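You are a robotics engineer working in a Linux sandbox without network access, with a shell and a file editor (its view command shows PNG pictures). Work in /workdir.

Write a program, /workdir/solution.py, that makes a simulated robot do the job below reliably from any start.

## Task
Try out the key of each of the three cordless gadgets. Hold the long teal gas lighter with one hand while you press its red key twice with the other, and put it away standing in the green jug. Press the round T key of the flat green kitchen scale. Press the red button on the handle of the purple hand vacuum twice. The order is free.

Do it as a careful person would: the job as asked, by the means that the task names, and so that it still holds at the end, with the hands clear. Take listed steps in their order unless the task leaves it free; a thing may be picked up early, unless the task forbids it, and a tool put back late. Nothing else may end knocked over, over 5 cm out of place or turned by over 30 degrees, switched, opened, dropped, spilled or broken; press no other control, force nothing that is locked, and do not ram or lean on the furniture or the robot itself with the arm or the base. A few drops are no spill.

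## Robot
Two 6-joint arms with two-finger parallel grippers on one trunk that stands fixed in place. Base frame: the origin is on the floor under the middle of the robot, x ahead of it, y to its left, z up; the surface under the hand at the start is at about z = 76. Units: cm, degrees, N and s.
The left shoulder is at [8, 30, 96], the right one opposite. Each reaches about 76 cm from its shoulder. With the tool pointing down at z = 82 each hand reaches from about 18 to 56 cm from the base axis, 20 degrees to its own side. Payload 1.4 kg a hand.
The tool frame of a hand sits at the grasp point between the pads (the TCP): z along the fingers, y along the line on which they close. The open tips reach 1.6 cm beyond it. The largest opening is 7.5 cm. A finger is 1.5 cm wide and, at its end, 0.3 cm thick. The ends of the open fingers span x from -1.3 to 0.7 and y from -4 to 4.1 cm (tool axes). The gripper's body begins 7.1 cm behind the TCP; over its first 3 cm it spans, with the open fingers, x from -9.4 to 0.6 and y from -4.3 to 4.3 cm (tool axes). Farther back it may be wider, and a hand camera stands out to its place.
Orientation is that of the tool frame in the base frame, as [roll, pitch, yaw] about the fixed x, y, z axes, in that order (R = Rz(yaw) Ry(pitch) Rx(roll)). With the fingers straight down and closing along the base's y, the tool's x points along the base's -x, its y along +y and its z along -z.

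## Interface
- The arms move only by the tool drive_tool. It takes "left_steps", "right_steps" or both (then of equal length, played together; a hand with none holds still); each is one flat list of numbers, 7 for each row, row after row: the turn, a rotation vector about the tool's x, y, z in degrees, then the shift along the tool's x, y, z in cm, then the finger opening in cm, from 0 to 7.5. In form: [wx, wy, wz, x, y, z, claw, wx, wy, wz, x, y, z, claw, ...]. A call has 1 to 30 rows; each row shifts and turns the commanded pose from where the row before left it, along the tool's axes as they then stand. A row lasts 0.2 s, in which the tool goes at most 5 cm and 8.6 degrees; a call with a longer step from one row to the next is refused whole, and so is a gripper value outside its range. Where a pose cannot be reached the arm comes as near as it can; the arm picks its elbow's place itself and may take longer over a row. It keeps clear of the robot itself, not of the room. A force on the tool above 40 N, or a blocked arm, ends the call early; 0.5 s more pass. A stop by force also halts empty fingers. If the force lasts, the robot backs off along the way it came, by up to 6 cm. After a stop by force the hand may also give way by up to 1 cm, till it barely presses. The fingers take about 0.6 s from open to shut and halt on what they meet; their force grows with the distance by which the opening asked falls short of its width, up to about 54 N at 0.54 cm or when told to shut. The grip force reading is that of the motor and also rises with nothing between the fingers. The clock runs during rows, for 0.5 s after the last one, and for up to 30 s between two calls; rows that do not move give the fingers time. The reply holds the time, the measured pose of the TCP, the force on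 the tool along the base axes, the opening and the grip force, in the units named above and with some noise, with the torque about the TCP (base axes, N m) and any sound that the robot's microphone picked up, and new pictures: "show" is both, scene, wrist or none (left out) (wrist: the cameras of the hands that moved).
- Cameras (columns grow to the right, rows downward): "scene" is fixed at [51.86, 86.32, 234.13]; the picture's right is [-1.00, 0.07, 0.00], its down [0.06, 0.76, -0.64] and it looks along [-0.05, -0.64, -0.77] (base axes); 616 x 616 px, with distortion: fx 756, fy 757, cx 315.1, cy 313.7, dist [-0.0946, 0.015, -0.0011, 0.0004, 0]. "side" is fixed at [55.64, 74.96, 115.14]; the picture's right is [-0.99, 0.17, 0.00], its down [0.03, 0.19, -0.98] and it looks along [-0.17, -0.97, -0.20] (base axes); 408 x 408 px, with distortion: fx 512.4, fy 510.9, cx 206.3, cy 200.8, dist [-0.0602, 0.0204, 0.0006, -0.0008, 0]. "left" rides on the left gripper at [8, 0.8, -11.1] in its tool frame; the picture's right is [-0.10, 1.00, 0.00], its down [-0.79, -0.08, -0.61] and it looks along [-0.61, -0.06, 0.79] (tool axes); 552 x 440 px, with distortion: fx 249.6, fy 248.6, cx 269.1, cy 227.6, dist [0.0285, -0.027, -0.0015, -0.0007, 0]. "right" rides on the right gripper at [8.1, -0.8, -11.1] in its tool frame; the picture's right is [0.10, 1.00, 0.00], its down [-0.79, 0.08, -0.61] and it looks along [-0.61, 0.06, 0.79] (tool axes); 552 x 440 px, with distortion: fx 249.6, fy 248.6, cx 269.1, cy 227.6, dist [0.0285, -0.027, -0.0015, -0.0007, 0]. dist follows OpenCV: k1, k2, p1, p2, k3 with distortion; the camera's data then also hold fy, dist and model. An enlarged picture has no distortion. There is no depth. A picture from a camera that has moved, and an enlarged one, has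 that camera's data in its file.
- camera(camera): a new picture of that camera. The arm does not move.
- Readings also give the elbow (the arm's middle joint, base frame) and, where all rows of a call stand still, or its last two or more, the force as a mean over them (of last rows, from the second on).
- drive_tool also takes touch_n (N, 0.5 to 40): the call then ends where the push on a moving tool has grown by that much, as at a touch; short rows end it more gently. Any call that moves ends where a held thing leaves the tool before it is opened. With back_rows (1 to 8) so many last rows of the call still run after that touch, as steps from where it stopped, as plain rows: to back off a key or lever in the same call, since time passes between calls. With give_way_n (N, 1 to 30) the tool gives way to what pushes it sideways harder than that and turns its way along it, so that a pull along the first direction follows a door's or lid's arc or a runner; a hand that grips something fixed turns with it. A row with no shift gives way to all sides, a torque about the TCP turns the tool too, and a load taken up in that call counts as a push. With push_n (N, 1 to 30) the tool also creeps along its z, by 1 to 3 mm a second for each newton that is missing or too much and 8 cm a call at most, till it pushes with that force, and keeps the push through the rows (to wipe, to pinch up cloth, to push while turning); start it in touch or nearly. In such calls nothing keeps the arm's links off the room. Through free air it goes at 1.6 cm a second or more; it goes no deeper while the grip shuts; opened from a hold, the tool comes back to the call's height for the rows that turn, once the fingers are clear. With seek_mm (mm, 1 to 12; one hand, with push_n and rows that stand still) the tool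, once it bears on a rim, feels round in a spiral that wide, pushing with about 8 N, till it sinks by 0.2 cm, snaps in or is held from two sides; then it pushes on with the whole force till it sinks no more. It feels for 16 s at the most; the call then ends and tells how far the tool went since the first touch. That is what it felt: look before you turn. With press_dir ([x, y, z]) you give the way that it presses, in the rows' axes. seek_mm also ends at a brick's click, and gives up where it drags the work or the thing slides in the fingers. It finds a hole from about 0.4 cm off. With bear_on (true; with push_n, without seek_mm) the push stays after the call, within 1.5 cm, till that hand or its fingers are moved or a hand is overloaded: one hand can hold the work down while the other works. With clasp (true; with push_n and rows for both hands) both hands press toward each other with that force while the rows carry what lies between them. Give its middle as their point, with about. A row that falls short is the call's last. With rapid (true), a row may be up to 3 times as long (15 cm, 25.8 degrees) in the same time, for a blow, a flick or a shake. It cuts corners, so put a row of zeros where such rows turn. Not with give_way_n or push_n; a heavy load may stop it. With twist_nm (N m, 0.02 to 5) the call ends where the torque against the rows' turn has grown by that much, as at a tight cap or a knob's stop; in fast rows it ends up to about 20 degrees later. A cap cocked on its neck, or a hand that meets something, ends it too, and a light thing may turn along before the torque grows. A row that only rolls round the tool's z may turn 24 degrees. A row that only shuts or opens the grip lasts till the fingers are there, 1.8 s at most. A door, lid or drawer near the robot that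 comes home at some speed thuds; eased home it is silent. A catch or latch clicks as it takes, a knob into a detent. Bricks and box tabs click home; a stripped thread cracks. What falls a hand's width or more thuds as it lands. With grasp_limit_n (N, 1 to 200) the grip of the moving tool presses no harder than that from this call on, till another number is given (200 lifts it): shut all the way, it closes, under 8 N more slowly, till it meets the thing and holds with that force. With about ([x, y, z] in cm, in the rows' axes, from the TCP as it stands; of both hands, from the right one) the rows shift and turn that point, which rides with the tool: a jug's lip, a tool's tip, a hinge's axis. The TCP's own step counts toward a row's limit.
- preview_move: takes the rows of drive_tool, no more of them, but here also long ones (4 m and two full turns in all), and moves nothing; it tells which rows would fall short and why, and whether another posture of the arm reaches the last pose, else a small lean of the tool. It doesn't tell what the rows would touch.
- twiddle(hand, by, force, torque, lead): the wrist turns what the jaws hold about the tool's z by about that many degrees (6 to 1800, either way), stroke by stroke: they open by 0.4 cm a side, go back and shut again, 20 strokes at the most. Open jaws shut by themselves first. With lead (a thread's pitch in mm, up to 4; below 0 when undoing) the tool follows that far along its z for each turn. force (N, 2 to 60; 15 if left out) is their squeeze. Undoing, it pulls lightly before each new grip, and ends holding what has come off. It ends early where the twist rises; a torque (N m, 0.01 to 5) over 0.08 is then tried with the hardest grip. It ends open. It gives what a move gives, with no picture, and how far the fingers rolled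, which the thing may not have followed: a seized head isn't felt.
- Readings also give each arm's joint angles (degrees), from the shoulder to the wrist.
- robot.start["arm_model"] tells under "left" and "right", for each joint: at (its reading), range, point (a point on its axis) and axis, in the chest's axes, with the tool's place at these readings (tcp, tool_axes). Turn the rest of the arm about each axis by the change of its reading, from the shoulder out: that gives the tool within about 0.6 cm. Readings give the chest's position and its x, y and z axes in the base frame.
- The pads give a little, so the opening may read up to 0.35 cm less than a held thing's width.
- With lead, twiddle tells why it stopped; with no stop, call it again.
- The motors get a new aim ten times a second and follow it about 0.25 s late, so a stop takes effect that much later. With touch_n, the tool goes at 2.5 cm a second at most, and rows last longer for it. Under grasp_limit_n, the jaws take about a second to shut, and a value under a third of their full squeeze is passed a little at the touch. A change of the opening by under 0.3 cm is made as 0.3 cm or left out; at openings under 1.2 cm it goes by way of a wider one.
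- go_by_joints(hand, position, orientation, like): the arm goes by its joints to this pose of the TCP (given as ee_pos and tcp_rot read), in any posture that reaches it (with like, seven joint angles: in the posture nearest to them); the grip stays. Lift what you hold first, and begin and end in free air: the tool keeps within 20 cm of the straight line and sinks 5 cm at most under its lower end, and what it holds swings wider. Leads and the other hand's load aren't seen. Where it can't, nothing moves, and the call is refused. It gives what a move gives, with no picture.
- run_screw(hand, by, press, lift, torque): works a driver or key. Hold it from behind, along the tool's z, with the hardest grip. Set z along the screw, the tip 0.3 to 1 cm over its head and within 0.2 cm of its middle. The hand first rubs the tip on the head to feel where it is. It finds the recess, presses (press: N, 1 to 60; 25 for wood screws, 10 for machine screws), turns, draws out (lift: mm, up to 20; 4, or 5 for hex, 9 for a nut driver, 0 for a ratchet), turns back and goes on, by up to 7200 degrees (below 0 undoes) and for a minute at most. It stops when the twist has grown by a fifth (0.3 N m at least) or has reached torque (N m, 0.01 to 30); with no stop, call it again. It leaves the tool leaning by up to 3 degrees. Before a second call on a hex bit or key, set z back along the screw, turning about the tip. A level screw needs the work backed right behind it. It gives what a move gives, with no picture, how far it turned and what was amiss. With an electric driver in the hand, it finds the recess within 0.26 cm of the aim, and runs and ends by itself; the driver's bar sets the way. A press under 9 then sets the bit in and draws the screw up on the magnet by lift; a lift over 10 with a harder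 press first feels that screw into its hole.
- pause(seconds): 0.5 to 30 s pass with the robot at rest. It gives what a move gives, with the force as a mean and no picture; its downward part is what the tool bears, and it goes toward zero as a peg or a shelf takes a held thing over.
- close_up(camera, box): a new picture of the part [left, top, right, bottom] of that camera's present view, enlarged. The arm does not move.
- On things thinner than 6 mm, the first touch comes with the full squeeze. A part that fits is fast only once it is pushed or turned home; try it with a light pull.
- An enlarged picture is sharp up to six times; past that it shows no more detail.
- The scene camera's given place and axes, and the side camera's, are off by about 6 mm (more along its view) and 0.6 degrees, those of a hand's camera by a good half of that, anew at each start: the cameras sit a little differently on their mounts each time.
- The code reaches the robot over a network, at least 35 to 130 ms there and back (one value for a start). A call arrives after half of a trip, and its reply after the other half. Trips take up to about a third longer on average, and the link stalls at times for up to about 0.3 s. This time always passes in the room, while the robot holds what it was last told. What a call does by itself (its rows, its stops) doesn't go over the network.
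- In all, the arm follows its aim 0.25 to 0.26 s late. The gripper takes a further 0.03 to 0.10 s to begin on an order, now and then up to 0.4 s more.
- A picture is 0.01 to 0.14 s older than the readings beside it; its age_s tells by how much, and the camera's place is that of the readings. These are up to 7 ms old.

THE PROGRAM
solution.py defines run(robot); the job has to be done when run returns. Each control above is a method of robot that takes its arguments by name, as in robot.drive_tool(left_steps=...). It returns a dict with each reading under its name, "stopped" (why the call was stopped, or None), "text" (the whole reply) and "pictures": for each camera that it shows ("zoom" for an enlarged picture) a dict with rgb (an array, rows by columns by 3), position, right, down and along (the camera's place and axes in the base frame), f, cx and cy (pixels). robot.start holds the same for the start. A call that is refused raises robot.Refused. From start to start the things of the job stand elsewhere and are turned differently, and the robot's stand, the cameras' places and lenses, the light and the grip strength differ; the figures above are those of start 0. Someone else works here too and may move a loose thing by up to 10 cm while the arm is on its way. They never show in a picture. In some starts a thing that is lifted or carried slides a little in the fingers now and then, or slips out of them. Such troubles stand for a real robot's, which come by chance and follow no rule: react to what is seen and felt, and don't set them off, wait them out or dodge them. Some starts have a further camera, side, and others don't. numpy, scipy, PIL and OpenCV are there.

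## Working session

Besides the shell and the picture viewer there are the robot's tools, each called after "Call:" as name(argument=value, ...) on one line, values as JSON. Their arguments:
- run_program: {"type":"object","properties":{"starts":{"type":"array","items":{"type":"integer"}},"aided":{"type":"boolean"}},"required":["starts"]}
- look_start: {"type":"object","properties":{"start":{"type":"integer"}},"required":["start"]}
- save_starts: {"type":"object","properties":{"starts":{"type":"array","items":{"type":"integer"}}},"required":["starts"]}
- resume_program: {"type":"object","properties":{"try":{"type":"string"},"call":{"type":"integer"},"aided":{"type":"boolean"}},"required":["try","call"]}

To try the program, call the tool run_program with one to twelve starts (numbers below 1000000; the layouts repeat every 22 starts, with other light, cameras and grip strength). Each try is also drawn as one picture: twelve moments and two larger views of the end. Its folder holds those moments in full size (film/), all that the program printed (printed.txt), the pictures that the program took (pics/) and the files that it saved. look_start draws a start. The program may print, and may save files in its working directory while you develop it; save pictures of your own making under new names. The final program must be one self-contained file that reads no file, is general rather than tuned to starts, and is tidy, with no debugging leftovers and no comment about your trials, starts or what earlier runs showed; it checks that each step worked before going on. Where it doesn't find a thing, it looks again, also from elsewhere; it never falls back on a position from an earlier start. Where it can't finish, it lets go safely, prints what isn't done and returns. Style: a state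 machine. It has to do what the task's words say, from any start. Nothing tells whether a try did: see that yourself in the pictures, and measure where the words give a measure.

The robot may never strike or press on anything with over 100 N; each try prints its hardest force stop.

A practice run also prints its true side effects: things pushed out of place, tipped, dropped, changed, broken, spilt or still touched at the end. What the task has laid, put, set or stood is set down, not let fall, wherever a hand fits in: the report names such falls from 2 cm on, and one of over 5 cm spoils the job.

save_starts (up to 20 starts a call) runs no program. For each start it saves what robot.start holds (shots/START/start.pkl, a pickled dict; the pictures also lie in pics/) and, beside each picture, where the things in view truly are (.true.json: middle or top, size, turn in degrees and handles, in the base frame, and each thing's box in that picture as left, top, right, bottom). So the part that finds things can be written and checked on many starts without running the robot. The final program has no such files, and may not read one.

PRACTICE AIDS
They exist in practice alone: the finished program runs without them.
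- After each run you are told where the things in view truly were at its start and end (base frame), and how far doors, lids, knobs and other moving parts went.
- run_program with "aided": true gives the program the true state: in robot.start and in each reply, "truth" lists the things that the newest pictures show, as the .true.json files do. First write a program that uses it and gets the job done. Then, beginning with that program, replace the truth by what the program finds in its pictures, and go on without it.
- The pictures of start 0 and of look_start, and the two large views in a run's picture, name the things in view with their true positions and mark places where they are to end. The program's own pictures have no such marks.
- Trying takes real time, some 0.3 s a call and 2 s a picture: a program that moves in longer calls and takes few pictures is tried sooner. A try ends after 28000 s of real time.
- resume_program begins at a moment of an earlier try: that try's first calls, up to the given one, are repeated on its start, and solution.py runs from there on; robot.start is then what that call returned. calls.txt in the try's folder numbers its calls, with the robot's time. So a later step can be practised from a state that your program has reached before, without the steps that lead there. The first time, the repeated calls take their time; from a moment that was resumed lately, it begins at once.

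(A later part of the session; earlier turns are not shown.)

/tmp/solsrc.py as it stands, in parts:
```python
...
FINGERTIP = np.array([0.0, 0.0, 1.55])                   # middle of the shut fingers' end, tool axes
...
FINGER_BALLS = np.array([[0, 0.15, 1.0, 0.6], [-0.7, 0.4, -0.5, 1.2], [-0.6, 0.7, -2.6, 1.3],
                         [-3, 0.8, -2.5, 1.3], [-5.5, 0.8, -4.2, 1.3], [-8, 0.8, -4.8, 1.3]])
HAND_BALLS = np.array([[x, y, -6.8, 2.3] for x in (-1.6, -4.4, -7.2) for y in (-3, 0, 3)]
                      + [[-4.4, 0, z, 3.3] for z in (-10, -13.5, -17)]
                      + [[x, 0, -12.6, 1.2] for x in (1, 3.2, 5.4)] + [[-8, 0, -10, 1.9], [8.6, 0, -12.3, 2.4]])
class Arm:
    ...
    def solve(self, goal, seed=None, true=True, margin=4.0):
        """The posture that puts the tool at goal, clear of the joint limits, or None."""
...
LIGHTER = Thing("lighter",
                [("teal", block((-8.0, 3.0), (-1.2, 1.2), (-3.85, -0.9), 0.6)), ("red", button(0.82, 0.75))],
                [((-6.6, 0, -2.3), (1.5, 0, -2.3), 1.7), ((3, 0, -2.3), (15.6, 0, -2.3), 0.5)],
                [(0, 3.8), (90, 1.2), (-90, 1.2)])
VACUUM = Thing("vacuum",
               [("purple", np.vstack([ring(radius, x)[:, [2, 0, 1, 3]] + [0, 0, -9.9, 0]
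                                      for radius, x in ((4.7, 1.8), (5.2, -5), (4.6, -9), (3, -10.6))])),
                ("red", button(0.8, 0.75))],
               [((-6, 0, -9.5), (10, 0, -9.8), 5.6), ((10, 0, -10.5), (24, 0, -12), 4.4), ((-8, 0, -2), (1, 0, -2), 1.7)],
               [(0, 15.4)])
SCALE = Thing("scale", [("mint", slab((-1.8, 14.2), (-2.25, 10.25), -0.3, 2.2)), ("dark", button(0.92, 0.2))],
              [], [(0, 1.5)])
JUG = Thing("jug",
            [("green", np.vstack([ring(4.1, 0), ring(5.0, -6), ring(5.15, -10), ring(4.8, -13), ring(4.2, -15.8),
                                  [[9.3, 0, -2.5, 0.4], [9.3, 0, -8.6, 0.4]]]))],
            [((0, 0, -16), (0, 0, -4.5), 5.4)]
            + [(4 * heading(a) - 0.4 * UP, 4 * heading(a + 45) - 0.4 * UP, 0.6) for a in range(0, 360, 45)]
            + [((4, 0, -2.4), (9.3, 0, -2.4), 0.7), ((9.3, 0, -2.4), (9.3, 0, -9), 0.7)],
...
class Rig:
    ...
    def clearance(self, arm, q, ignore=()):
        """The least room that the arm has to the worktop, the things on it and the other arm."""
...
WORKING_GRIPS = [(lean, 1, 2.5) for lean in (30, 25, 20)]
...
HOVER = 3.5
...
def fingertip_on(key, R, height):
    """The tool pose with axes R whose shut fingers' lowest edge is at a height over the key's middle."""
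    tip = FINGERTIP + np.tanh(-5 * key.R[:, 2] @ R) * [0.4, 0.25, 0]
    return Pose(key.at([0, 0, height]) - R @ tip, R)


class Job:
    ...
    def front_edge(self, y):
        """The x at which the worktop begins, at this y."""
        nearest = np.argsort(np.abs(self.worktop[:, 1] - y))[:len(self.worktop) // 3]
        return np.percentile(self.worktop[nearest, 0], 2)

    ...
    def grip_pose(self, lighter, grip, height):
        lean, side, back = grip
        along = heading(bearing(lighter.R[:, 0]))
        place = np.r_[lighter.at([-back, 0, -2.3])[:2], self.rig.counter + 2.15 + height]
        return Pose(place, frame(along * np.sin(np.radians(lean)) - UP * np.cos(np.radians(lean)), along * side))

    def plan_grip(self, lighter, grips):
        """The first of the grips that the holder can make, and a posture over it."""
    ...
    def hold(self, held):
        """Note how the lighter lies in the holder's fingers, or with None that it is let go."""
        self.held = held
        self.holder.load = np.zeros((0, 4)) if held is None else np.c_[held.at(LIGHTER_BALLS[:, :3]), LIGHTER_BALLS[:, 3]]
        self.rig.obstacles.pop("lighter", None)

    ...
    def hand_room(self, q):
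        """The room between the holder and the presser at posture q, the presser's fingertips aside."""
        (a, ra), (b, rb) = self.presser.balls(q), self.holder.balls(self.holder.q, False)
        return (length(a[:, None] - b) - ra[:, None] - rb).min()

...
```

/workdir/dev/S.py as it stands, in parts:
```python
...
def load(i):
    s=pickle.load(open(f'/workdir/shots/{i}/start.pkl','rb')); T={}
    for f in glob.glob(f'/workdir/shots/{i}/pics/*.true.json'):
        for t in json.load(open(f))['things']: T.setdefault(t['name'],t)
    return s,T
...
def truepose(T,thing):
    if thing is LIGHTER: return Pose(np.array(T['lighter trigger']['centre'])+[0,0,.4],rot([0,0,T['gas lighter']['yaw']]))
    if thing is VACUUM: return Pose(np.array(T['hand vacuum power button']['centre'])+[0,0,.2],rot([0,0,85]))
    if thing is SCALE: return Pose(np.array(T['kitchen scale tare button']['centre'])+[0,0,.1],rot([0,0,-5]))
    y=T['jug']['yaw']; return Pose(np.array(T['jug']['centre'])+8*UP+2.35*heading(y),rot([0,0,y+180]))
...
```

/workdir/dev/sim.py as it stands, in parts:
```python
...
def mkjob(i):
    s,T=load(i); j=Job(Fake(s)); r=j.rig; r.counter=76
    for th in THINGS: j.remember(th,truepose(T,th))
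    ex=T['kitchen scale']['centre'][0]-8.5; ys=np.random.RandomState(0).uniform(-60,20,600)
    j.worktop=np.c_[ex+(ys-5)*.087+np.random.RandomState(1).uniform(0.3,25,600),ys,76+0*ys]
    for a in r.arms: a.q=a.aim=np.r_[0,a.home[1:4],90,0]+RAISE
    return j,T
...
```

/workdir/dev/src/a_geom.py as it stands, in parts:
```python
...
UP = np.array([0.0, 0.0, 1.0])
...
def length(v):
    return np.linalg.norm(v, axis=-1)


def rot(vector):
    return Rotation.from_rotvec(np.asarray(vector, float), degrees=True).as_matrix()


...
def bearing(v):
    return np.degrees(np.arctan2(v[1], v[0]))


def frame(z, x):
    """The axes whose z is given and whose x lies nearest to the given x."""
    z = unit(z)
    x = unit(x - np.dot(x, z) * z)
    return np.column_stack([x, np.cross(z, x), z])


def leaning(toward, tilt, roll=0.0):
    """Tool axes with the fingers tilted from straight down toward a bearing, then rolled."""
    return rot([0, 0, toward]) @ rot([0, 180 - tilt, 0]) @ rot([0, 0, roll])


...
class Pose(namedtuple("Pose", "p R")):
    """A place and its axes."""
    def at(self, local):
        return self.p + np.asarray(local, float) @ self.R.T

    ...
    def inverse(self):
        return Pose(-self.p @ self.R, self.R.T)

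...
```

```bash
cd /workdir; cat dev/src/f_job.py
```

```text
# ---------------------------------------------------------------- the job

# Fingertip places and (bearing, tilt, roll) from which the hands look over the worktop.
SURVEY = {"left": [(38, 22, 102, -20, 10, 0), (40, 12, 110, -40, 25, 0), (44, 10, 104, -25, 25, 75),
                   (44, 8, 100, -75, 32, -20), (43, 10, 101, 5, 28, 25), (46, 4, 100, -30, 20, 0)],
          "right": [(40, -30, 102, 0, 10, 0), (41, -42, 108, -22, 22, 0), (46, -32, 105, 0, 25, 80),
                    (46, -28, 101, 60, 32, 30), (46, -32, 102, -60, 28, -10), (46, -26, 103, 10, 20, -50)]}
RAISE = np.array([0, -20, -5, 15, 0, 0])                 # takes a hand up from where it starts
# Ways to take the lighter: the fingers' lean toward its nozzle, the camera's side, the distance behind its key.
WORKING_GRIPS = [(lean, 1, 2.5) for lean in (30, 25, 20)]
SHIFTING_GRIPS = [(lean, side, back) for back in (2.5, -1.5) for lean in (10, 0, -10, -20, -30, 20, 30) for side in (1, -1)]
NOZZLE_TIP = np.array([16.0, 0.0, -2.3])                 # in the lighter's axes
LIGHTER_BALLS = np.array([[x, 0, -2.3, 1.7] for x in (-6.5, -4, -1, 1.5)] + [[x, 0, -2.3, 0.6] for x in (5, 8, 11, 13.5, 15.5)])
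IN_HAND = np.array([1.0, 1.0, 1.0, 10, 10, 10])          # how freely a fit may shift and turn the held lighter
JUG_DEPTH = 15.2
HOVER = 3.5


def body_points(thing, pose):
    return pose.at(np.vstack([balls[:, :3] for _, balls in thing.parts]))


def fingertip_on(key, R, height):
    """The tool pose with axes R whose shut fingers' lowest edge is at a height over the key's middle."""
    tip = FINGERTIP + np.tanh(-5 * key.R[:, 2] @ R) * [0.4, 0.25, 0]
    return Pose(key.at([0, 0, height]) - R @ tip, R)


class Job:
    """The state machine. Each state is a method that returns the next state."""

    def __init__(self, robot):
        self.rig = Rig(robot)
        self.holder, self.presser = self.rig.right, self.rig.left
        self.worktop = None                              # points seen on the worktop
        self.poses = {}                                  # where the things lie, by name
        self.presses = {"vacuum": 2, "scale": 1, "lighter": 2}
        self.held = None                                 # the lighter's pose in the holder's tool axes
        self.stowed = False
        self.setbacks = []

    def run(self):
        state = self.survey
        while state:
            try:
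                state = state()
            except (Setback, self.rig.robot.Refused) as trouble:
                print("%s: %s" % (state.__name__, trouble))
                self.setbacks.append(state)
                state = None if state == self.finish else self.recover if len(self.setbacks) < 14 else self.finish
        for name, count in self.presses.items():
            if count > 0:
                print("Not done: the %s's key still needs %d press(es)." % (name, count))
        if not self.stowed:
            print("Not done: the lighter is not standing in the jug.")

    # ---- knowing where things are

    def remember(self, thing, pose):
        self.poses[thing.name] = pose
        self.rig.obstacles[thing.name] = [(pose.at(a), pose.at(b), radius) for a, b, radius in thing.bulk]

    def spot(self, thing, views):
        """Find a lying thing in the views, near its known place or else anywhere; tell whether that worked."""
        pose = self.poses.get(thing.name)
        if pose is not None:
            pose, agree = fit(thing, views, pose._replace(p=np.r_[pose.p[:2], self.rest_height(thing, pose)]), ON_WORKTOP)
        if pose is None or not convincing(agree):
            pose = search(thing, views, self.rig.counter)
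        if pose is not None:
            self.remember(thing, pose)
        return pose is not None

    def rest_height(self, thing, pose):
        return self.rig.counter + thing.rests[0 if pose.R[2, 2] > 0.7 else 1][1]

    def locate(self, thing, arm):
        """Look at a thing afresh: where it was, from two sides if need be, then all over the worktop."""
        for skip in range(2 if thing.name in self.poses else 0):
            q = self.rig.vantage(arm, body_points(thing, self.poses[thing.name]), skip=skip)
            if q is not None:
                self.rig.travel(arm, q)
                if self.spot(thing, [self.rig.look(arm)]):
                    return
        for looker in [a for a in (arm, self.rig.other(arm)) if not len(a.load)]:
            views = []
            for place in SURVEY[looker.hand]:
                q = self.rig.free_posture(looker, self.survey_pose(place), 1.0)
                if q is not None and self.rig.route(looker, q):
                    self.rig.travel(looker, q)
                    views.append(self.rig.look(looker))
                    if self.spot(thing, views[-2:]):
                        return
            self.park(looker)
        raise Setback("the %s is not in sight" % thing.name)

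    def survey_pose(self, place):
        return Pose(np.array(place[:3], float) + UP * (self.rig.left.tool.p[2] - 88.5), leaning(*place[3:]))

    def park(self, arm):
        q = np.r_[0, arm.home[1:4], 90, 0] + RAISE
        if np.abs(q - arm.q).max() > 3:
            self.rig.travel(arm, q)

    def front_edge(self, y):
        """The x at which the worktop begins, at this y."""
        nearest = np.argsort(np.abs(self.worktop[:, 1] - y))[:len(self.worktop) // 3]
        return np.percentile(self.worktop[nearest, 0], 2)

    # ---- states

    def survey(self):
        rig, views = self.rig, []
        if not self.setbacks:
            rig.drive({arm: arm.home + RAISE for arm in rig.arms})
        for places in zip(*[SURVEY[arm.hand] for arm in rig.arms]):
            rig.drive({arm: arm.solve(self.survey_pose(place), true=False) for arm, place in zip(rig.arms, places)})
            views += [rig.look(arm) for arm in rig.arms]
        self.worktop = calibrate(rig.arms, views)
        rig.counter = np.median(self.worktop[:, 2])
        for thing in THINGS:
            self.spot(thing, views)
        return self.choose

    def choose(self):
        if self.worktop is None:
            return self.survey
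        for thing in THINGS:
            if thing.name not in self.poses and self.setbacks.count(self.choose) < 2:
                self.locate(thing, self.holder)
        steps = [(self.presses["vacuum"] > 0 and self.held is None, self.try_vacuum),
                 (self.presses["scale"] > 0 and self.held is None, self.try_scale),
                 (not self.stowed and self.held is None, self.pick_up),
                 (self.presses["lighter"] > 0 and self.held is not None, self.try_lighter),
                 (self.held is not None, self.stow)]
        return next((state for due, state in steps if due and self.setbacks.count(state) < 5), self.finish)

    def try_vacuum(self):
        self.try_key(VACUUM)
        return self.choose

    def try_scale(self):
        self.try_key(SCALE)
        return self.choose

    def try_key(self, thing):
        """Press the key of a thing that lies on the worktop as often as is still due."""
        rig = self.rig
        if thing.name not in self.poses:
            self.locate(thing, self.holder)
        arm = min(rig.arms, key=lambda a: length(a.shoulder - self.poses[thing.name].p) - 6 * a.side)
        self.park(rig.other(arm))
        rig.set_gap(arm, 0.0)
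        planned = None
        for _ in range(6):
            key = self.poses[thing.name]
            if planned is None or length(key.p - planned.p) > 1.5:
                planned, (R, q) = key, self.plan_poke(arm, key)
                rig.travel(arm, q)
            rig.steer(arm, fingertip_on(key, R, HOVER))
            view = rig.look(arm)
            if not self.spot(thing, [view]):
                self.locate(thing, arm)
                planned = None
            elif length(self.poses[thing.name].p - planned.p) <= 1.5:
                key = self.measure_key(thing, view)
                self.press(thing, arm, R, lambda: key)
                if self.presses[thing.name] <= 0:
                    rig.steer(arm, fingertip_on(key, R, HOVER + 2))
                    return
                rig.steer(arm, fingertip_on(key, R, HOVER + 1.5))
        raise Setback("the %s keeps moving" % thing.name)

    def plan_poke(self, arm, key):
        """The most upright tool axes that can press a key from above, and a posture over it."""
        toward = bearing(key.p - arm.shoulder)
        for tilt, turn, roll in itertools.product(range(15, 66, 5), (0, 15, -15), (90 * arm.side, -90 * arm.side)):
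            R = leaning(toward + turn, tilt, roll)
            q = self.rig.free_posture(arm, fingertip_on(key, R, HOVER + 3), 1.0)
            if q is not None and q[2] > 25 and self.rig.free_posture(arm, fingertip_on(key, R, 0), -1.4, q) is not None:
                return R, q
        raise Setback("a key is out of reach")

    def measure_key(self, thing, view):
        """The key's pose, from an enlarged picture of it."""
        pose, key = self.poses[thing.name], thing._replace(parts=thing.parts[1:])
        pose = pose._replace(p=np.r_[pose.p[:2], self.rest_height(thing, pose)])
        zoom = self.rig.zoom(view, body_points(key, pose), 30)
        pose, agree = fit(key, [zoom], pose, np.array([1, 1, 0.1, 0.1, 0.1, 0.1]), (1.0, 0.4))
        if not convincing(agree):
            raise Setback("the %s's key is not plain to see" % thing.name)
        return pose

    def press(self, thing, arm, R, key, brace=None):
        """Press a key once from just over it, till it clicks. key() tells its pose; brace is the arm that holds it."""
        rig = self.rig
        for height in (2.2, 1.4, 0.8):
            rig.steer(arm, fingertip_on(key(), R, height))
        rig.settle(arm, fingertip_on(key(), R, 0.4), 0.12)
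        arms = [a for a in (arm, brace) if a]
        heard, force, limit = rig.clicks, 0.0, 28.0
        try:
            rig.steer(arm, fingertip_on(key(), R, 0.0))
            slack = {a: a.aim for a in arms}
            while force < limit:
                off = (arm.pose().p - fingertip_on(key(), arm.pose().R, 0).p) @ key().R
                if off[2] < -1.0 or length(off[:2]) > 0.7:
                    break
                back = arm.solve(arm.pose().shifted(key().R[:, :2] @ -off[:2]), arm.q, margin=0)
                if back is not None and length(off[:2]) > 0.1:
                    slack[arm] = slack[arm] + 0.6 * (back - arm.q)
                force += 1.5 + 0.1 * force
                push = -force * key().R[:, 2]
                rig.drive({a: slack[a] + a.windup(key().p, push if a is arm else -push) for a in arms}, 0.15)
                if rig.clicks > heard:
                    limit = min(limit, 1.3 * force + 2)
            rig.drive(slack, 0.3, rest=0)
            rig.steer(arm, fingertip_on(key(), R, 2.0))
        finally:
            self.presses[thing.name] -= rig.clicks - heard
        if rig.clicks == heard:
            raise Setback("the %s's key did not click" % thing.name)

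    def pick_up(self):
        rig, arm = self.rig, self.holder
        self.park(self.presser)
        rig.set_gap(arm, 7.5)
        self.locate(JUG, arm)
        self.locate(LIGHTER, arm)
        rig.set_gap(arm, 5.5)
        for _ in range(4):
            seen = self.poses["lighter"]
            grip, q = self.plan_grip(seen, WORKING_GRIPS + SHIFTING_GRIPS)
            if grip is None:
                raise Setback("no way to take the lighter")
            rig.travel(arm, q)
            rig.steer(arm, self.grip_pose(seen, grip, 4.0))
            if not self.spot(LIGHTER, [rig.look(arm)]):
                raise Setback("the lighter is not where it was")
            lighter = self.poses["lighter"]
            if length(lighter.at([-4, 0, 0]) - seen.at([-4, 0, 0])) + length(lighter.p - seen.p) < 1.5:
                break
        else:
            raise Setback("the lighter keeps moving")
        for height in (2.5, 1.2, 0.3):
            rig.steer(arm, self.grip_pose(lighter, grip, height))
        rig.settle(arm, self.grip_pose(lighter, grip, 0))
        rig.set_gap(arm, 3.6)
        rig.set_gap(arm, 0.0)
        if not 1.8 < arm.gap < 3.4:
            raise Setback("the fingers did not close on the lighter's handle")
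        self.hold(arm.pose().inverse() @ lighter)
        for height in (2.0, 4.0):
            rig.steer(arm, self.grip_pose(lighter, grip, height))
        self.check_hold([rig.look(arm)])
        return self.choose if grip in WORKING_GRIPS else self.shift

    def grip_pose(self, lighter, grip, height):
        lean, side, back = grip
        along = heading(bearing(lighter.R[:, 0]))
        place = np.r_[lighter.at([-back, 0, -2.3])[:2], self.rig.counter + 2.15 + height]
        return Pose(place, frame(along * np.sin(np.radians(lean)) - UP * np.cos(np.radians(lean)), along * side))

    def plan_grip(self, lighter, grips):
        """The first of the grips that the holder can make, and a posture over it."""
        for grip in grips:
            q = self.rig.free_posture(self.holder, self.grip_pose(lighter, grip, 0), 0.0, ignore=["lighter"])
            if q is not None:
                q = self.rig.free_posture(self.holder, self.grip_pose(lighter, grip, 6), 0.0, q)
            if q is not None:
                return grip, q
        return None, None

    def hold(self, held):
        """Note how the lighter lies in the holder's fingers, or with None that it is let go."""
        self.held = held
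        self.holder.load = np.zeros((0, 4)) if held is None else np.c_[held.at(LIGHTER_BALLS[:, :3]), LIGHTER_BALLS[:, 3]]
        self.rig.obstacles.pop("lighter", None)

    def carried(self):
        return self.holder.pose() @ self.held

    def check_hold(self, views):
        """See how the lighter lies in the fingers now."""
        if self.holder.gap < 0.5:
            raise Setback("the lighter slipped out")
        pose, agree = fit(LIGHTER, views, self.carried(), IN_HAND)
        if not convincing(agree):
            raise Setback("the held lighter is not plain to see")
        self.hold(self.holder.pose().inverse() @ pose)

    def shift(self):
        """Lay the lighter where it can be taken with a grip that leaves its key free."""
        self.lay_down(lambda lighter: self.plan_grip(lighter, WORKING_GRIPS[:1])[0] is not None)
        return self.choose

    def plan_laying(self, suits):
        arm, now = self.holder, self.carried()
        roll = min((0, 90, -90), key=lambda r: -(self.poses["lighter"].R @ rot([-r, 0, 0]))[2, 2])
        places = []
        for y, inward, yaw in itertools.product(range(-42, -5, 3), (4, 6, 8), (85, 70, 100, -85, -70, -100)):
            R = rot([0, 0, yaw]) @ rot([roll, 0, 0])
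            lighter = Pose(np.array([self.front_edge(y) + inward, y, self.rig.counter + dict(LIGHTER.rests)[roll]]), R)
            balls = lighter.at(LIGHTER_BALLS[:, :3])
            if balls[-1, 0] > self.front_edge(y) and length(balls - self.poses.get("scale", Pose(0, np.eye(3))).at([6, 4, 0])).min() > 11:
                places.append((length(lighter.p - now.p) + 0.15 * length(rotvec(R @ now.R.T)), lighter))
        for _, lighter in sorted(places, key=lambda p: p[0]):
            goal = lighter @ self.held.inverse()
            q = self.rig.free_posture(arm, goal.shifted(0.8 * UP), 0.0)
            q = None if q is None else self.rig.free_posture(arm, goal.shifted(4 * UP), 1.0, q)
            if q is not None and self.rig.route(arm, q):
                load, arm.load = arm.load, np.zeros((0, 4))
                good, arm.load = suits(lighter.shifted([1.0, 0, 0])) and suits(lighter.shifted([0, -1.5, 0])), load
                if good:
                    return lighter, goal, q
        raise Setback("no place to lay the lighter")

    def lay_down(self, suits):
        rig, arm = self.rig, self.holder
        lighter, goal, q = self.plan_laying(suits)
        rig.travel(arm, q, 0.5)
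        self.check_hold([rig.look(arm)])
        goal = goal.shifted(lighter.at([-2.5, 0, 0]) - (goal @ self.held).at([-2.5, 0, 0]))
        for height in (2.0, 0.8, 0.0):
            rig.steer(arm, goal.shifted(height * UP))
        self.hold(None)
        rig.set_gap(arm, 5.5)
        self.remember(LIGHTER, lighter)
        rig.steer(arm, goal.shifted(4 * UP))

    def plan_showing(self):
        """A posture that holds the lighter out to the presser, the presser's tool axes in the lighter's, and its posture."""
        rig, holder, presser = self.rig, self.holder, self.presser
        y, now = holder.shoulder[1] / 2, holder.q
        facing = unit(self.held.R[:, 2])
        try:
            for room, inward, yaw, roll in itertools.product((1.0, 0.0), (5, 3, 1), (90, 70, 110, 45, 135, 20, 160), (20, 35, 5, 60)):
                R = rot([0, 0, yaw]) @ rot([-roll, 0, 0])
                lighter = Pose(np.array([self.front_edge(y) + inward, y, rig.counter + 10]), R)
                holder.q = rig.free_posture(holder, lighter @ self.held.inverse(), 1.0, ignore=["arm"])
                for lean, around, side in itertools.product((30, 40, 50), (0, 25, -25), (1, -1)) if holder.q is not None else ():
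                    poke = rot([0, 0, around]) @ frame(rot([0, lean, 0]) @ -UP, np.array([0.0, side, 0.0]))
                    q = rig.free_posture(presser, fingertip_on(lighter, R @ poke, HOVER + 2), 1.0)
                    low = None if q is None else presser.solve(fingertip_on(lighter, R @ poke, 0), q, margin=8)
                    if low is not None and self.hand_room(low) >= room:
                        return holder.q, poke, q
        finally:
            holder.q = now
        raise Setback("no way to bring both hands to the lighter's key")

    def hand_room(self, q):
        """The room between the holder and the presser at posture q, the presser's fingertips aside."""
        (a, ra), (b, rb) = self.presser.balls(q), self.holder.balls(self.holder.q, False)
        return (length(a[:, None] - b) - ra[:, None] - rb).min()

    def try_lighter(self):
        rig, holder, presser = self.rig, self.holder, self.presser
        rig.set_gap(presser, 0.0)
        shown, poke, q = self.plan_showing()
        if np.abs(shown - holder.q).max() > 5:
            self.park(presser)
            rig.travel(holder, shown, 0.5)
        self.check_hold([rig.look(holder)])
        rig.travel(presser, q)
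        for _ in range(5):
            before = self.carried()
            rig.steer(presser, fingertip_on(before, before.R @ poke, HOVER))
            views = [rig.look(arm) for arm in rig.arms]
            self.check_hold(views)
            self.check_hold(views + [rig.zoom(view, self.carried().at([[2, 0, -1], [-2, 0, -1]]), 30) for view in views])
            if length(self.carried().p - before.p) < 1.0:
                self.press(LIGHTER, presser, self.carried().R @ poke, self.carried, holder)
                rig.steer(presser, fingertip_on(self.carried(), self.carried().R @ poke, HOVER + 2))
            if self.presses["lighter"] <= 0:
                return self.choose
        raise Setback("the lighter keeps sliding")

    def stowing_pose(self, plan, depth):
        """The tool pose that has the nozzle's tip so deep in the jug, with the lighter through the middle of its mouth."""
        toward, lean = plan
        lean = min(np.radians(lean), np.arctan2(2.2, max(depth, 1e-3)))
        down = heading(toward) * np.sin(lean) - UP * np.cos(lean)
        fingers = self.held.R[2] * [0, 1, 1]
        R = frame(down, heading(toward)) @ frame([1, 0, 0], fingers).T
        return Pose(self.poses["jug"].p + down * depth / np.cos(lean) - R @ NOZZLE_TIP, R) @ self.held.inverse()

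    def plan_stowing(self):
        arm = self.holder
        toward = bearing(self.poses["jug"].p - arm.shoulder)
        for lean, turn in itertools.product((8, 16, 24, 32, 40, 0), (0, 15, -15, 30, -30, 45, -45)):
            plan, load = (toward + turn, lean), arm.load
            entry = q = self.rig.free_posture(arm, self.stowing_pose(plan, -4), 0.5, ignore=["arm"])
            arm.load = np.zeros((0, 4))
            for depth in (0, 5, 10, JUG_DEPTH):
                q = None if q is None or q[2] < 18 else self.rig.free_posture(arm, self.stowing_pose(plan, depth), -1.0, q, ["arm"])
            arm.load = load
            if q is not None:
                return plan, entry
        raise Setback("no way to put the lighter into the jug")

    def stow(self):
        rig, holder, watcher = self.rig, self.holder, self.presser
        self.park(watcher)
        for _ in range(4):
            jug, (plan, entry) = self.poses["jug"], self.plan_stowing()
            rig.travel(holder, entry, 0.5)
            q = rig.vantage(watcher, jug.at([[0, 0, 0], [0, 0, -6], [0, 0, 20]]), nearest=40)
            if q is None:
                raise Setback("no place from which to watch the jug")
            rig.travel(watcher, q)
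            view = rig.look(watcher)
            self.check_hold([view, rig.look(holder), rig.zoom(view, body_points(LIGHTER, self.carried()), 20)])
            if not self.spot(JUG, [view]):
                self.locate(JUG, watcher)
            if length(self.poses["jug"].p - jug.p) < 1.5:
                break
        else:
            raise Setback("the jug keeps moving")
        self.remember(JUG, jug)
        for depth in (-3, -1, 2, 5, 8, 11, 13, 14.5, JUG_DEPTH):
            rig.steer(holder, self.stowing_pose(plan, depth))
        lighter, tool = self.carried(), holder.pose()
        self.hold(None)
        for gap in (holder.gap + 0.6, holder.gap + 1.6, holder.gap + 2.8, 7.5):
            rig.set_gap(holder, gap)
        for back in (4, 8):
            rig.steer(holder, tool.nudged([0, 0, -back, 0, 0, 0]))
        self.remember(LIGHTER, lighter)
        self.stowed = True
        return self.choose

    def recover(self):
        raise KeyboardInterrupt

    def finish(self):
        for arm in self.rig.arms:
            self.park(arm)


def run(robot):
    Job(robot).run()
```

View /workdir/start0/pics/000_scene.png

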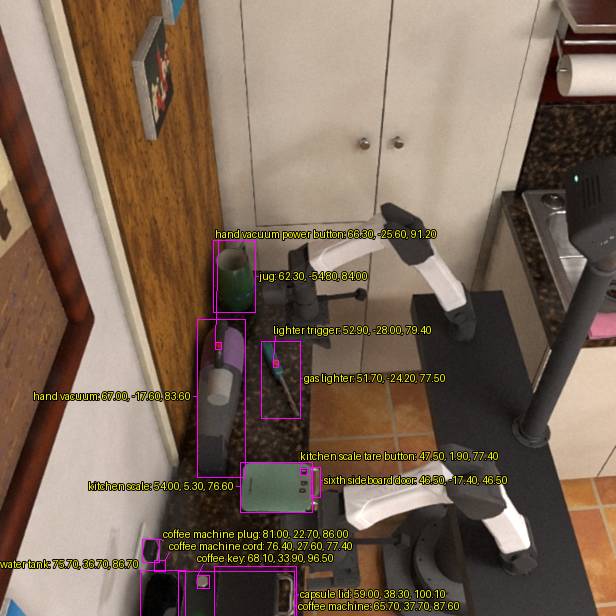

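```bash
cd /workdir; cat shots/0/pics/*scene*.true.json | python3 -c "
import json,sys
d=json.load(sys.stdin)
for t in d['things']: print(t)
"; ls runs/007_start0 runs/007_start0/pics | head -50; nproc; free -g
```

```text
{'name': 'gas lighter', 'centre': [51.7, -24.2, 77.5], 'size': [24.0, 2.4, 3.0], 'yaw': 107.0, 'tilt': 0, 'foot_top_z': [76.0, 79.0], 'box': [261, 341, 300, 418]}
{'name': 'lighter trigger', 'centre': [52.9, -28.0, 79.4], 'moves': 'slides', 'axis': [0.0, 0.0, -1.0], 'now': -0.0, 'shut_open': [0.0, 0.4], 'box': [273, 360, 278, 367]}
{'name': 'jug', 'centre': [62.3, -54.8, 84.0], 'size': [15.3, 10.5, 16.0], 'yaw': 72.0, 'tilt': 0, 'foot_top_z': [76.0, 92.0], 'box': [213, 240, 255, 312]}
{'name': 'kitchen scale tare button', 'centre': [47.5, 1.9, 77.4], 'handles': [[47.5, 1.9, 77.5]], 'moves': 'slides', 'axis': [0.0, 0.0, -1.0], 'now': -0.0, 'shut_open': [0.0, 0.2], 'box': [300, 468, 307, 475]}
{'name': 'hand vacuum power button', 'centre': [66.3, -25.6, 91.2], 'handles': [[66.3, -25.6, 91.4]], 'moves': 'slides', 'axis': [0.0, -0.02, -1.0], 'now': -0.0, 'shut_open': [0.0, 0.2], 'box': [215, 342, 221, 349]}
{'name': 'capsule lid', 'centre': [59.0, 38.3, 100.1], 'handles': [[51.7, 39.0, 100.1]], 'moves': 'turns', 'axis': [0.09, 1.0, 0.0], 'pivot': [64.9, 37.7, 100.0], 'now': -0.0, 'shut_open': [0.0, 100.0], 'box': [214, 566, 296, 624]}
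{'name': 'coffee machine', 'centre': [65.7, 37.7, 87.6], 'size': [12.0, 27.5, 23.3], 'yaw': -95.0, 'tilt': 0, 'foot_top_z': [76.0, 99.3], 'box': [178, 571, 294, 635]}
{'name': 'hand vacuum', 'centre': [67.0, -17.6, 83.6], 'size': [38.1, 10.4, 15.4], 'yaw': -95.0, 'tilt': 1, 'foot_top_z': [75.6, 91.6], 'handles': [[65.9, -29.9, 89.8]], 'box': [197, 319, 245, 477]}
{'name': 'coffee key', 'centre': [68.1, 33.9, 96.5], 'moves': 'slides', 'axis': [0.0, 0.0, -1.0], 'now': -0.0, 'shut_open': [0.0, 0.4], 'box': [197, 575, 209, 588]}
{'name': 'kitchen scale', 'centre': [54.0, 5.3, 76.6], 'size': [12.2, 15.8, 1.3], 'yaw': -95.0, 'tilt': 0, 'foot_top_z': [76.0, 77.3], 'box': [240, 462, 312, 512]}
{'name': 'water tank', 'centre': [75.7, 36.7, 86.7], 'size': [10.6, 6.6, 19.0], 'yaw': -95.0, 'tilt': 0, 'foot_top_z': [77.2, 96.2], 'box': [140, 570, 185, 634]}
{'name': 'coffee machine cord', 'centre': [76.4, 27.6, 77.4], 'corners': [[79.4, 22.4, 78.3], [80.1, 23.2, 81.7], [68.8, 31.3, 78.0], [68.8, 30.7, 77.7]], 'top_z': 83.0, 'box': [154, 560, 165, 571]}
{'name': 'toaster cancel button', 'centre': [63.1, 61.1, 79.8], 'handles': [[63.1, 60.9, 79.8]], 'moves': 'slides', 'axis': [0.09, 1.0, 0.0], 'now': -0.0, 'shut_open': [0.0, 0.2]}
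{'name': 'coffee machine plug', 'centre': [81.0, 22.7, 86.0], 'size': [3.6, 4.0, 4.3], 'yaw': -98.0, 'tilt': 90, 'foot_top_z': [84.0, 88.0], 'box': [142, 539, 159, 562]}
{'name': 'toaster browning dial', 'centre': [69.0, 60.1, 79.8], 'handles': [[69.0, 60.0, 79.8]], 'moves': 'turns', 'axis': [0.09, 1.0, 0.0], 'pivot': [69.1, 60.7, 79.8], 'now': 100.0, 'shut_open': [0.0, 250.0]}
{'name': 'sixth sideboard door', 'centre': [46.5, -17.4, 46.5], 'handles': [[43.7, -4.2, 59.8]], 'moves': 'turns', 'axis': [0.0, 0.0, 1.0], 'pivot': [44.0, -34.5, 0.0], 'now': 0.0, 'shut_open': [0.0, 95.0], 'box': [310, 467, 320, 497]}
runs/007_start0:
calls.txt
film
film.png
log.pkl
pics
printed.txt
solution.py
trace.txt

runs/007_start0/pics:
000_left.json
000_left.png
000_right.json
000_right.png
000_scene.json
000_scene.png
000_side.json
000_side.png
003_left.json
003_left.png
004_right.json
004_right.png
007_left.json
007_left.png
008_right.json
008_right.png
010_left.json
010_left.png
011_right.json
011_right.png
015_left.json
015_left.png
016_right.json
016_right.png
018_left.json
018_left.png
019_right.json
019_right.png
022_left.json
022_left.png
023_right.json
023_right.png
2
               total        used        free      shared  buff/cache   available
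Mem:               3           0           3           0           0           3
Swap:              0           0           0
```

```bash
cd /workdir/dev; rm -f /tmp/cal_*; cat > t14.py <<'E'
from sim import *
j,T=mkjob(0); r=j.rig; H=j.holder; Pz=j.presser
print(H.low,H.high,Pz.low,Pz.high,H.home,Pz.home)
H.asked_gap=5.5
g,q=j.plan_grip(j.poses['lighter'],WORKING_GRIPS); print(g,q)
P=j.grip_pose(j.poses['lighter'],g,0); j.hold(P.inverse()@j.poses['lighter']); H.q=q; H.asked_gap=2.4; Pz.asked_gap=0
print(j.held)
y=-15
for inward,yaw,roll in itertools.product((5,),(90,70,110,45,135),(20,35,5)):
    R = rot([0, 0, yaw]) @ rot([-roll, 0, 0])
    lighter = Pose(np.array([j.front_edge(y) + inward, y, 86]), R)
    hq=H.solve(lighter@j.held.inverse())
    if hq is None: print(yaw,roll,'no ik'); continue
    H.q=hq; o=[]
    for lean,side in itertools.product((30,40,50),(1,-1)):
        poke = frame(rot([0, lean, 0]) @ -UP, np.array([0.0, side, 0.0]))
        q=Pz.solve(fingertip_on(lighter, R @ poke, HOVER + 2))
        low=Pz.solve(fingertip_on(lighter, R @ poke, 0),q)
        o.append('-' if q is None or low is None else '%.1f/%.1f'%(r.clearance(Pz,q),j.hand_room(low)))
    print(yaw,roll,hq.round(),'%.1f'%r.clearance(H,hq,['arm']),o)
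E
python3 t14.py
```

```text
[-148.  -88.    2.  -88.    2. -118.] [173. 118. 175.  88. 178. 118.] [-148.  -88.    2.  -88.    2. -118.] [173. 118. 175.  88. 178. 118.] [-0.12 26.81 93.51 59.56 89.59 -0.2 ] [ 0.32 26.77 93.3  59.97 89.61 -0.25]
None NoneTraceback (most recent call last):
  File "/workdir/dev/t14.py", line 6, in <module>
    P=j.grip_pose(j.poses['lighter'],g,0); j.hold(P.inverse()@j.poses['lighter']); H.q=q; H.asked_gap=2.4; Pz.asked_gap=0
  File "/tmp/solsrc.py", line 913, in grip_pose
    lean, side, back = grip
    ^^^^^^^^^^^^^^^^
TypeError: cannot unpack non-iterable NoneType object
```

```bash
cd /workdir/dev; sed -i "s/^g,q=j.plan_grip(j.poses\['lighter'\],WORKING_GRIPS); print(g,q)/j.poses['lighter']=Pose(np.array([50,-25,79.8]),rot([0,0,80])); g,q=j.plan_grip(j.poses['lighter'],WORKING_GRIPS); print(g,q)/" t14.py; python3 t14.py; cat > t15.py <<'E'
from sim import *
for i in range(22):
    s,T=load(i); l=truepose(T,LIGHTER); jg=truepose(T,JUG); v=truepose(T,VACUUM); sc=truepose(T,SCALE)
    print(i,'L',l.p[:2].round(),round(bearing(l.R[:,0])),'J',jg.p[:2].round(),round(bearing(jg.R[:,0])),'V',v.p[:2].round(),'S',sc.p[:2].round(),'edge',round(T['kitchen scale']['centre'][0]-8.5), 'start',np.round(s['left_ee_pos']),np.round(s['right_ee_pos']))
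E
python3 t15.py
```

```text
[-148.  -88.    2.  -88.    2. -118.] [173. 118. 175.  88. 178. 118.] [-148.  -88.    2.  -88.    2. -118.] [173. 118. 175.  88. 178. 118.] [-0.12 26.81 93.51 59.56 89.59 -0.2 ] [ 0.32 26.77 93.3  59.97 89.61 -0.25]
(30, 1, 2.5) [-12.81  43.57  87.01  51.03  60.04  86.77]
Pose(p=array([ 2.99,  0.  , -0.18]), R=array([[ 0.87,  0.  ,  0.5 ],
       [ 0.  , -1.  , -0.  ],
       [ 0.5 ,  0.  , -0.87]]))
90 20 [  1.  35. 105.  20.  60.  91.] 5.9 ['-2.5/0.7', '-', '-1.3/1.8', '-', '0.0/2.7', '-']
90 35 [  1.  31. 118.  -4.  60.  91.] 6.1 ['-2.5/0.7', '-', '-1.3/1.8', '-', '0.0/2.7', '-']
90 5 [ 0. 42. 89. 43. 60. 91.] 5.3 ['-', '-', '-', '-', '0.0/2.7', '-']
70 20 [  4.  26. 122.   2.  70. 114.] 5.9 ['-', '-', '-', '-', '-', '-']
70 35 [  6.  24. 132. -20.  76. 111.] 6.1 ['-2.5/0.7', '-', '-1.3/1.8', '-', '0.0/2.7', '-']
70 5 no ik
110 20 [-0. 47. 81. 44. 55. 67.] 2.5 ['-2.5/0.7', '-', '-1.3/1.8', '-', '0.0/2.7', '-']
110 35 [-1. 41. 97. 20. 50. 67.] 2.9 ['-2.5/0.7', '-', '-1.3/1.8', '-', '0.0/2.7', '-']
110 5 [ 1. 57. 61. 67. 60. 68.] 1.8 ['-', '-2.5/0.7', '-1.3/1.8', '-1.3/1.8', '0.0/2.7', '0.0/2.7']
45 20 no ik
45 35 no ik
45 5 no ik
135 20 no ik
135 35 [ 0. 62. 57. 61. 45. 36.] -0.3 ['-', '-', '-1.3/1.8', '-1.3/1.8', '0.0/2.7', '0.0/2.7']
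135 5 no ik
0 L [ 53. -28.] 107 J [ 63. -53.] -108 V [ 66. -26.] S [48.  2.] edge 46 start [40. 30. 88.] [ 40. -30.  88.]
1 L [ 45. -34.] 74 J [ 53. -57.] -93 V [ 61. -30.] S [42. -3.] edge 40 start [30. 30. 89.] [ 40. -30.  88.]
2 L [ 51. -27.] 92 J [ 49. -52.] -133 V [ 61. -27.] S [42.  1.] edge 40 start [31. 30. 89.] [ 40. -30.  88.]
3 L [ 52. -27.] -71 J [ 52. -52.] -176 V [ 66. -29.] S [48. -1.] edge 46 start [40. 30. 89.] [ 20. -62.  88.]
4 L [ 48. -26.] 86 J [ 54. -46.] -163 V [ 61. -22.] S [42.  5.] edge 40 start [31. 30. 89.] [ 40. -30.  88.]
5 L [ 50. -28.] -69 J [ 50. -54.] -120 V [ 66. -30.] S [48. -2.] edge 46 start [40. 30. 89.] [ 19. -63.  88.]
6 L [ 53. -26.] 111 J [ 62. -55.] -159 V [ 66. -27.] S [48.  0.] edge 46 start [40. 30. 89.] [ 40. -30.  88.]
7 L [ 49. -29.] 102 J [ 59. -54.] 24 V [ 66. -24.] S [48.  4.] edge 46 start [40. 30. 89.] [ 40. -30.  88.]
8 L [ 49. -22.] 100 J [ 64. -43.] -162 V [ 66. -22.] S [48.  5.] edge 46 start [40. 30. 89.] [ 40. -30.  89.]
9 L [ 52. -20.] -103 J [ 58. -53.] 149 V [ 66. -24.] S [48.  4.] edge 46 start [40. 30. 89.] [ 40. -30.  88.]
10 L [ 52. -14.] -77 J [ 53. -51.] 124 V [ 66. -22.] S [48.  6.] edge 46 start [40. 30. 89.] [ 40. -30.  88.]
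11 L [ 53. -27.] 91 J [ 56. -49.] -116 V [ 66. -25.] S [48.  2.] edge 46 start [40. 30. 89.] [ 40. -30.  88.]
12 L [ 49. -17.] -76 J [ 51. -51.] -123 V [ 66. -22.] S [48.  6.] edge 46 start [40. 30. 89.] [ 40. -30.  88.]
13 L [ 51. -25.] 84 J [ 54. -50.] 158 V [ 66. -27.] S [48.  1.] edge 46 start [40. 30. 89.] [ 40. -30.  88.]
14 L [ 53. -23.] -124 J [ 50. -51.] -111 V [ 66. -26.] S [48.  2.] edge 46 start [40. 30. 89.] [ 40. -30.  88.]
15 L [ 49. -32.] 72 J [ 56. -53.] 85 V [ 66. -30.] S [48. -2.] edge 46 start [40. 30. 88.] [ 40. -30.  88.]
16 L [ 51. -22.] 97 J [ 51. -53.] -32 V [ 61. -28.] S [42. -1.] edge 40 start [31. 30. 88.] [ 40. -30.  88.]
17 L [ 48. -22.] 80 J [ 59. -51.] -110 V [ 61. -23.] S [42.  4.] edge 40 start [31. 30. 88.] [ 40. -30.  88.]
18 L [ 52. -31.] 124 J [ 49. -54.] 71 V [ 66. -25.] S [48.  3.] edge 46 start [40. 30. 89.] [ 40. -30.  88.]
19 L [ 47. -19.] 83 J [ 56. -51.] -75 V [ 61. -25.] S [42.  3.] edge 40 start [30. 30. 89.] [ 40. -30.  88.]
20 L [ 53. -22.] 58 J [ 67. -48.] -87 V [ 71. -25.] S [52.  3.] edge 50 start [40. 30. 89.] [ 40. -30.  88.]
21 L [ 48. -28.] 87 J [ 56. -57.] 114 V [ 66. -24.] S [48.  3.] edge 46 start [40. 30. 89.] [ 39. -30.  88.]
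```

```bash
cd /workdir/dev; python3 - <<'E'
import re
f='src/f_job.py'; s=open(f).read()
s=s.replace('''    """The tool pose with axes R whose shut fingers' lowest edge is at a height over the key's middle."""
    tip = FINGERTIP + np.tanh(-5 * key.R[:, 2] @ R) * [0.4, 0.25, 0]
    return Pose(key.at([0, 0, height]) - R @ tip, R)''','''    """The tool pose with axes R whose shut fingers' lowest edge is over the key's middle.

    The first 1.5 cm of the height go straight up from the key, the rest back along the fingers.
    """
    tip = FINGERTIP + np.tanh(-5 * key.R[:, 2] @ R) * [0.4, 0.25, 0] + [0, 0, max(height - 1.5, 0)]
    return Pose(key.at([0, 0, min(height, 1.5)]) - R @ tip, R)''')
open(f,'w').write(s)
E
cat > t16.py <<'E'
"relative geometry of holder and presser"
from sim import *
def hb(gap):
    f=FINGER_BALLS+[0,gap/2,0,0]; return np.vstack([f,f*[1,-1,1,1],HAND_BALLS])
A,B=hb(2.4),hb(0)
key=Pose(np.zeros(3),np.eye(3))
for back in(2.5,3.0):
  for lean in (30,20,10,0,-10):
    G=Pose(np.array([-back,0,-1.65]),frame([np.sin(np.radians(lean)),0,-np.cos(np.radians(lean))],np.array([1.,0,0])))
    a=G.at(A[:,:3]); out=[]
    for tilt in(20,30,40,50,60):
        best=[]
        for around in range(0,91,15):
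            for roll in range(0,360,30):
                R=leaning(180+around,tilt,roll); rm=9
                for h in(0,1.5,5):
                    b=fingertip_on(key,R,h).at(B[:,:3]); d=length(a[:,None]-b)-A[:,3,None]-B[:,3]; d[np.ix_([0,1,2,6,7,8],[0,1,2,6,7,8])]+=2; rm=min(rm,d.min())
                best.append((round(rm,1),around,roll))
        out.append((tilt,max(best)))
    print(back,lean,out)
E
python3 t16.py
```

```text
2.5 30 [(20, (np.float64(0.2), 45, 150)), (30, (np.float64(1.3), 75, 150)), (40, (np.float64(2.3), 45, 240)), (50, (np.float64(3.6), 45, 240)), (60, (np.float64(4.7), 15, 120))]
2.5 20 [(20, (np.float64(-0.6), 90, 210)), (30, (np.float64(1.0), 90, 210)), (40, (np.float64(2.0), 75, 210)), (50, (np.float64(3.1), 75, 210)), (60, (np.float64(3.9), 45, 210))]
2.5 10 [(20, (np.float64(-0.4), 75, 180)), (30, (np.float64(0.4), 75, 180)), (40, (np.float64(1.0), 75, 180)), (50, (np.float64(2.2), 75, 210)), (60, (np.float64(3.0), 60, 210))]
2.5 0 [(20, (np.float64(-0.8), 60, 150)), (30, (np.float64(-0.2), 45, 150)), (40, (np.float64(0.6), 60, 180)), (50, (np.float64(1.7), 60, 180)), (60, (np.float64(2.0), 60, 180))]
2.5 -10 [(20, (np.float64(-0.6), 30, 120)), (30, (np.float64(-0.5), 45, 150)), (40, (np.float64(0.3), 45, 150)), (50, (np.float64(0.9), 45, 150)), (60, (np.float64(1.0), 60, 180))]
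3.0 30 [(20, (np.float64(0.7), 30, 150)), (30, (np.float64(1.6), 60, 240)), (40, (np.float64(2.7), 45, 240)), (50, (np.float64(4.1), 30, 240)), (60, (np.float64(5.1), 15, 210))]
3.0 20 [(20, (np.float64(-0.3), 90, 210)), (30, (np.float64(1.0), 60, 210)), (40, (np.float64(1.6), 75, 210)), (50, (np.float64(2.9), 75, 210)), (60, (np.float64(4.3), 60, 210))]
3.0 10 [(20, (np.float64(-0.3), 75, 180)), (30, (np.float64(0.8), 75, 180)), (40, (np.float64(1.2), 45, 120)), (50, (np.float64(2.2), 75, 210)), (60, (np.float64(3.1), 75, 210))]
3.0 0 [(20, (np.float64(-0.5), 60, 150)), (30, (np.float64(0.0), 60, 150)), (40, (np.float64(0.6), 60, 180)), (50, (np.float64(2.0), 60, 180)), (60, (np.float64(2.5), 60, 180))]
3.0 -10 [(20, (np.float64(-0.9), 45, 120)), (30, (np.float64(-0.4), 45, 120)), (40, (np.float64(0.2), 45, 120)), (50, (np.float64(1.2), 45, 150)), (60, (np.float64(1.4), 60, 180))]
```

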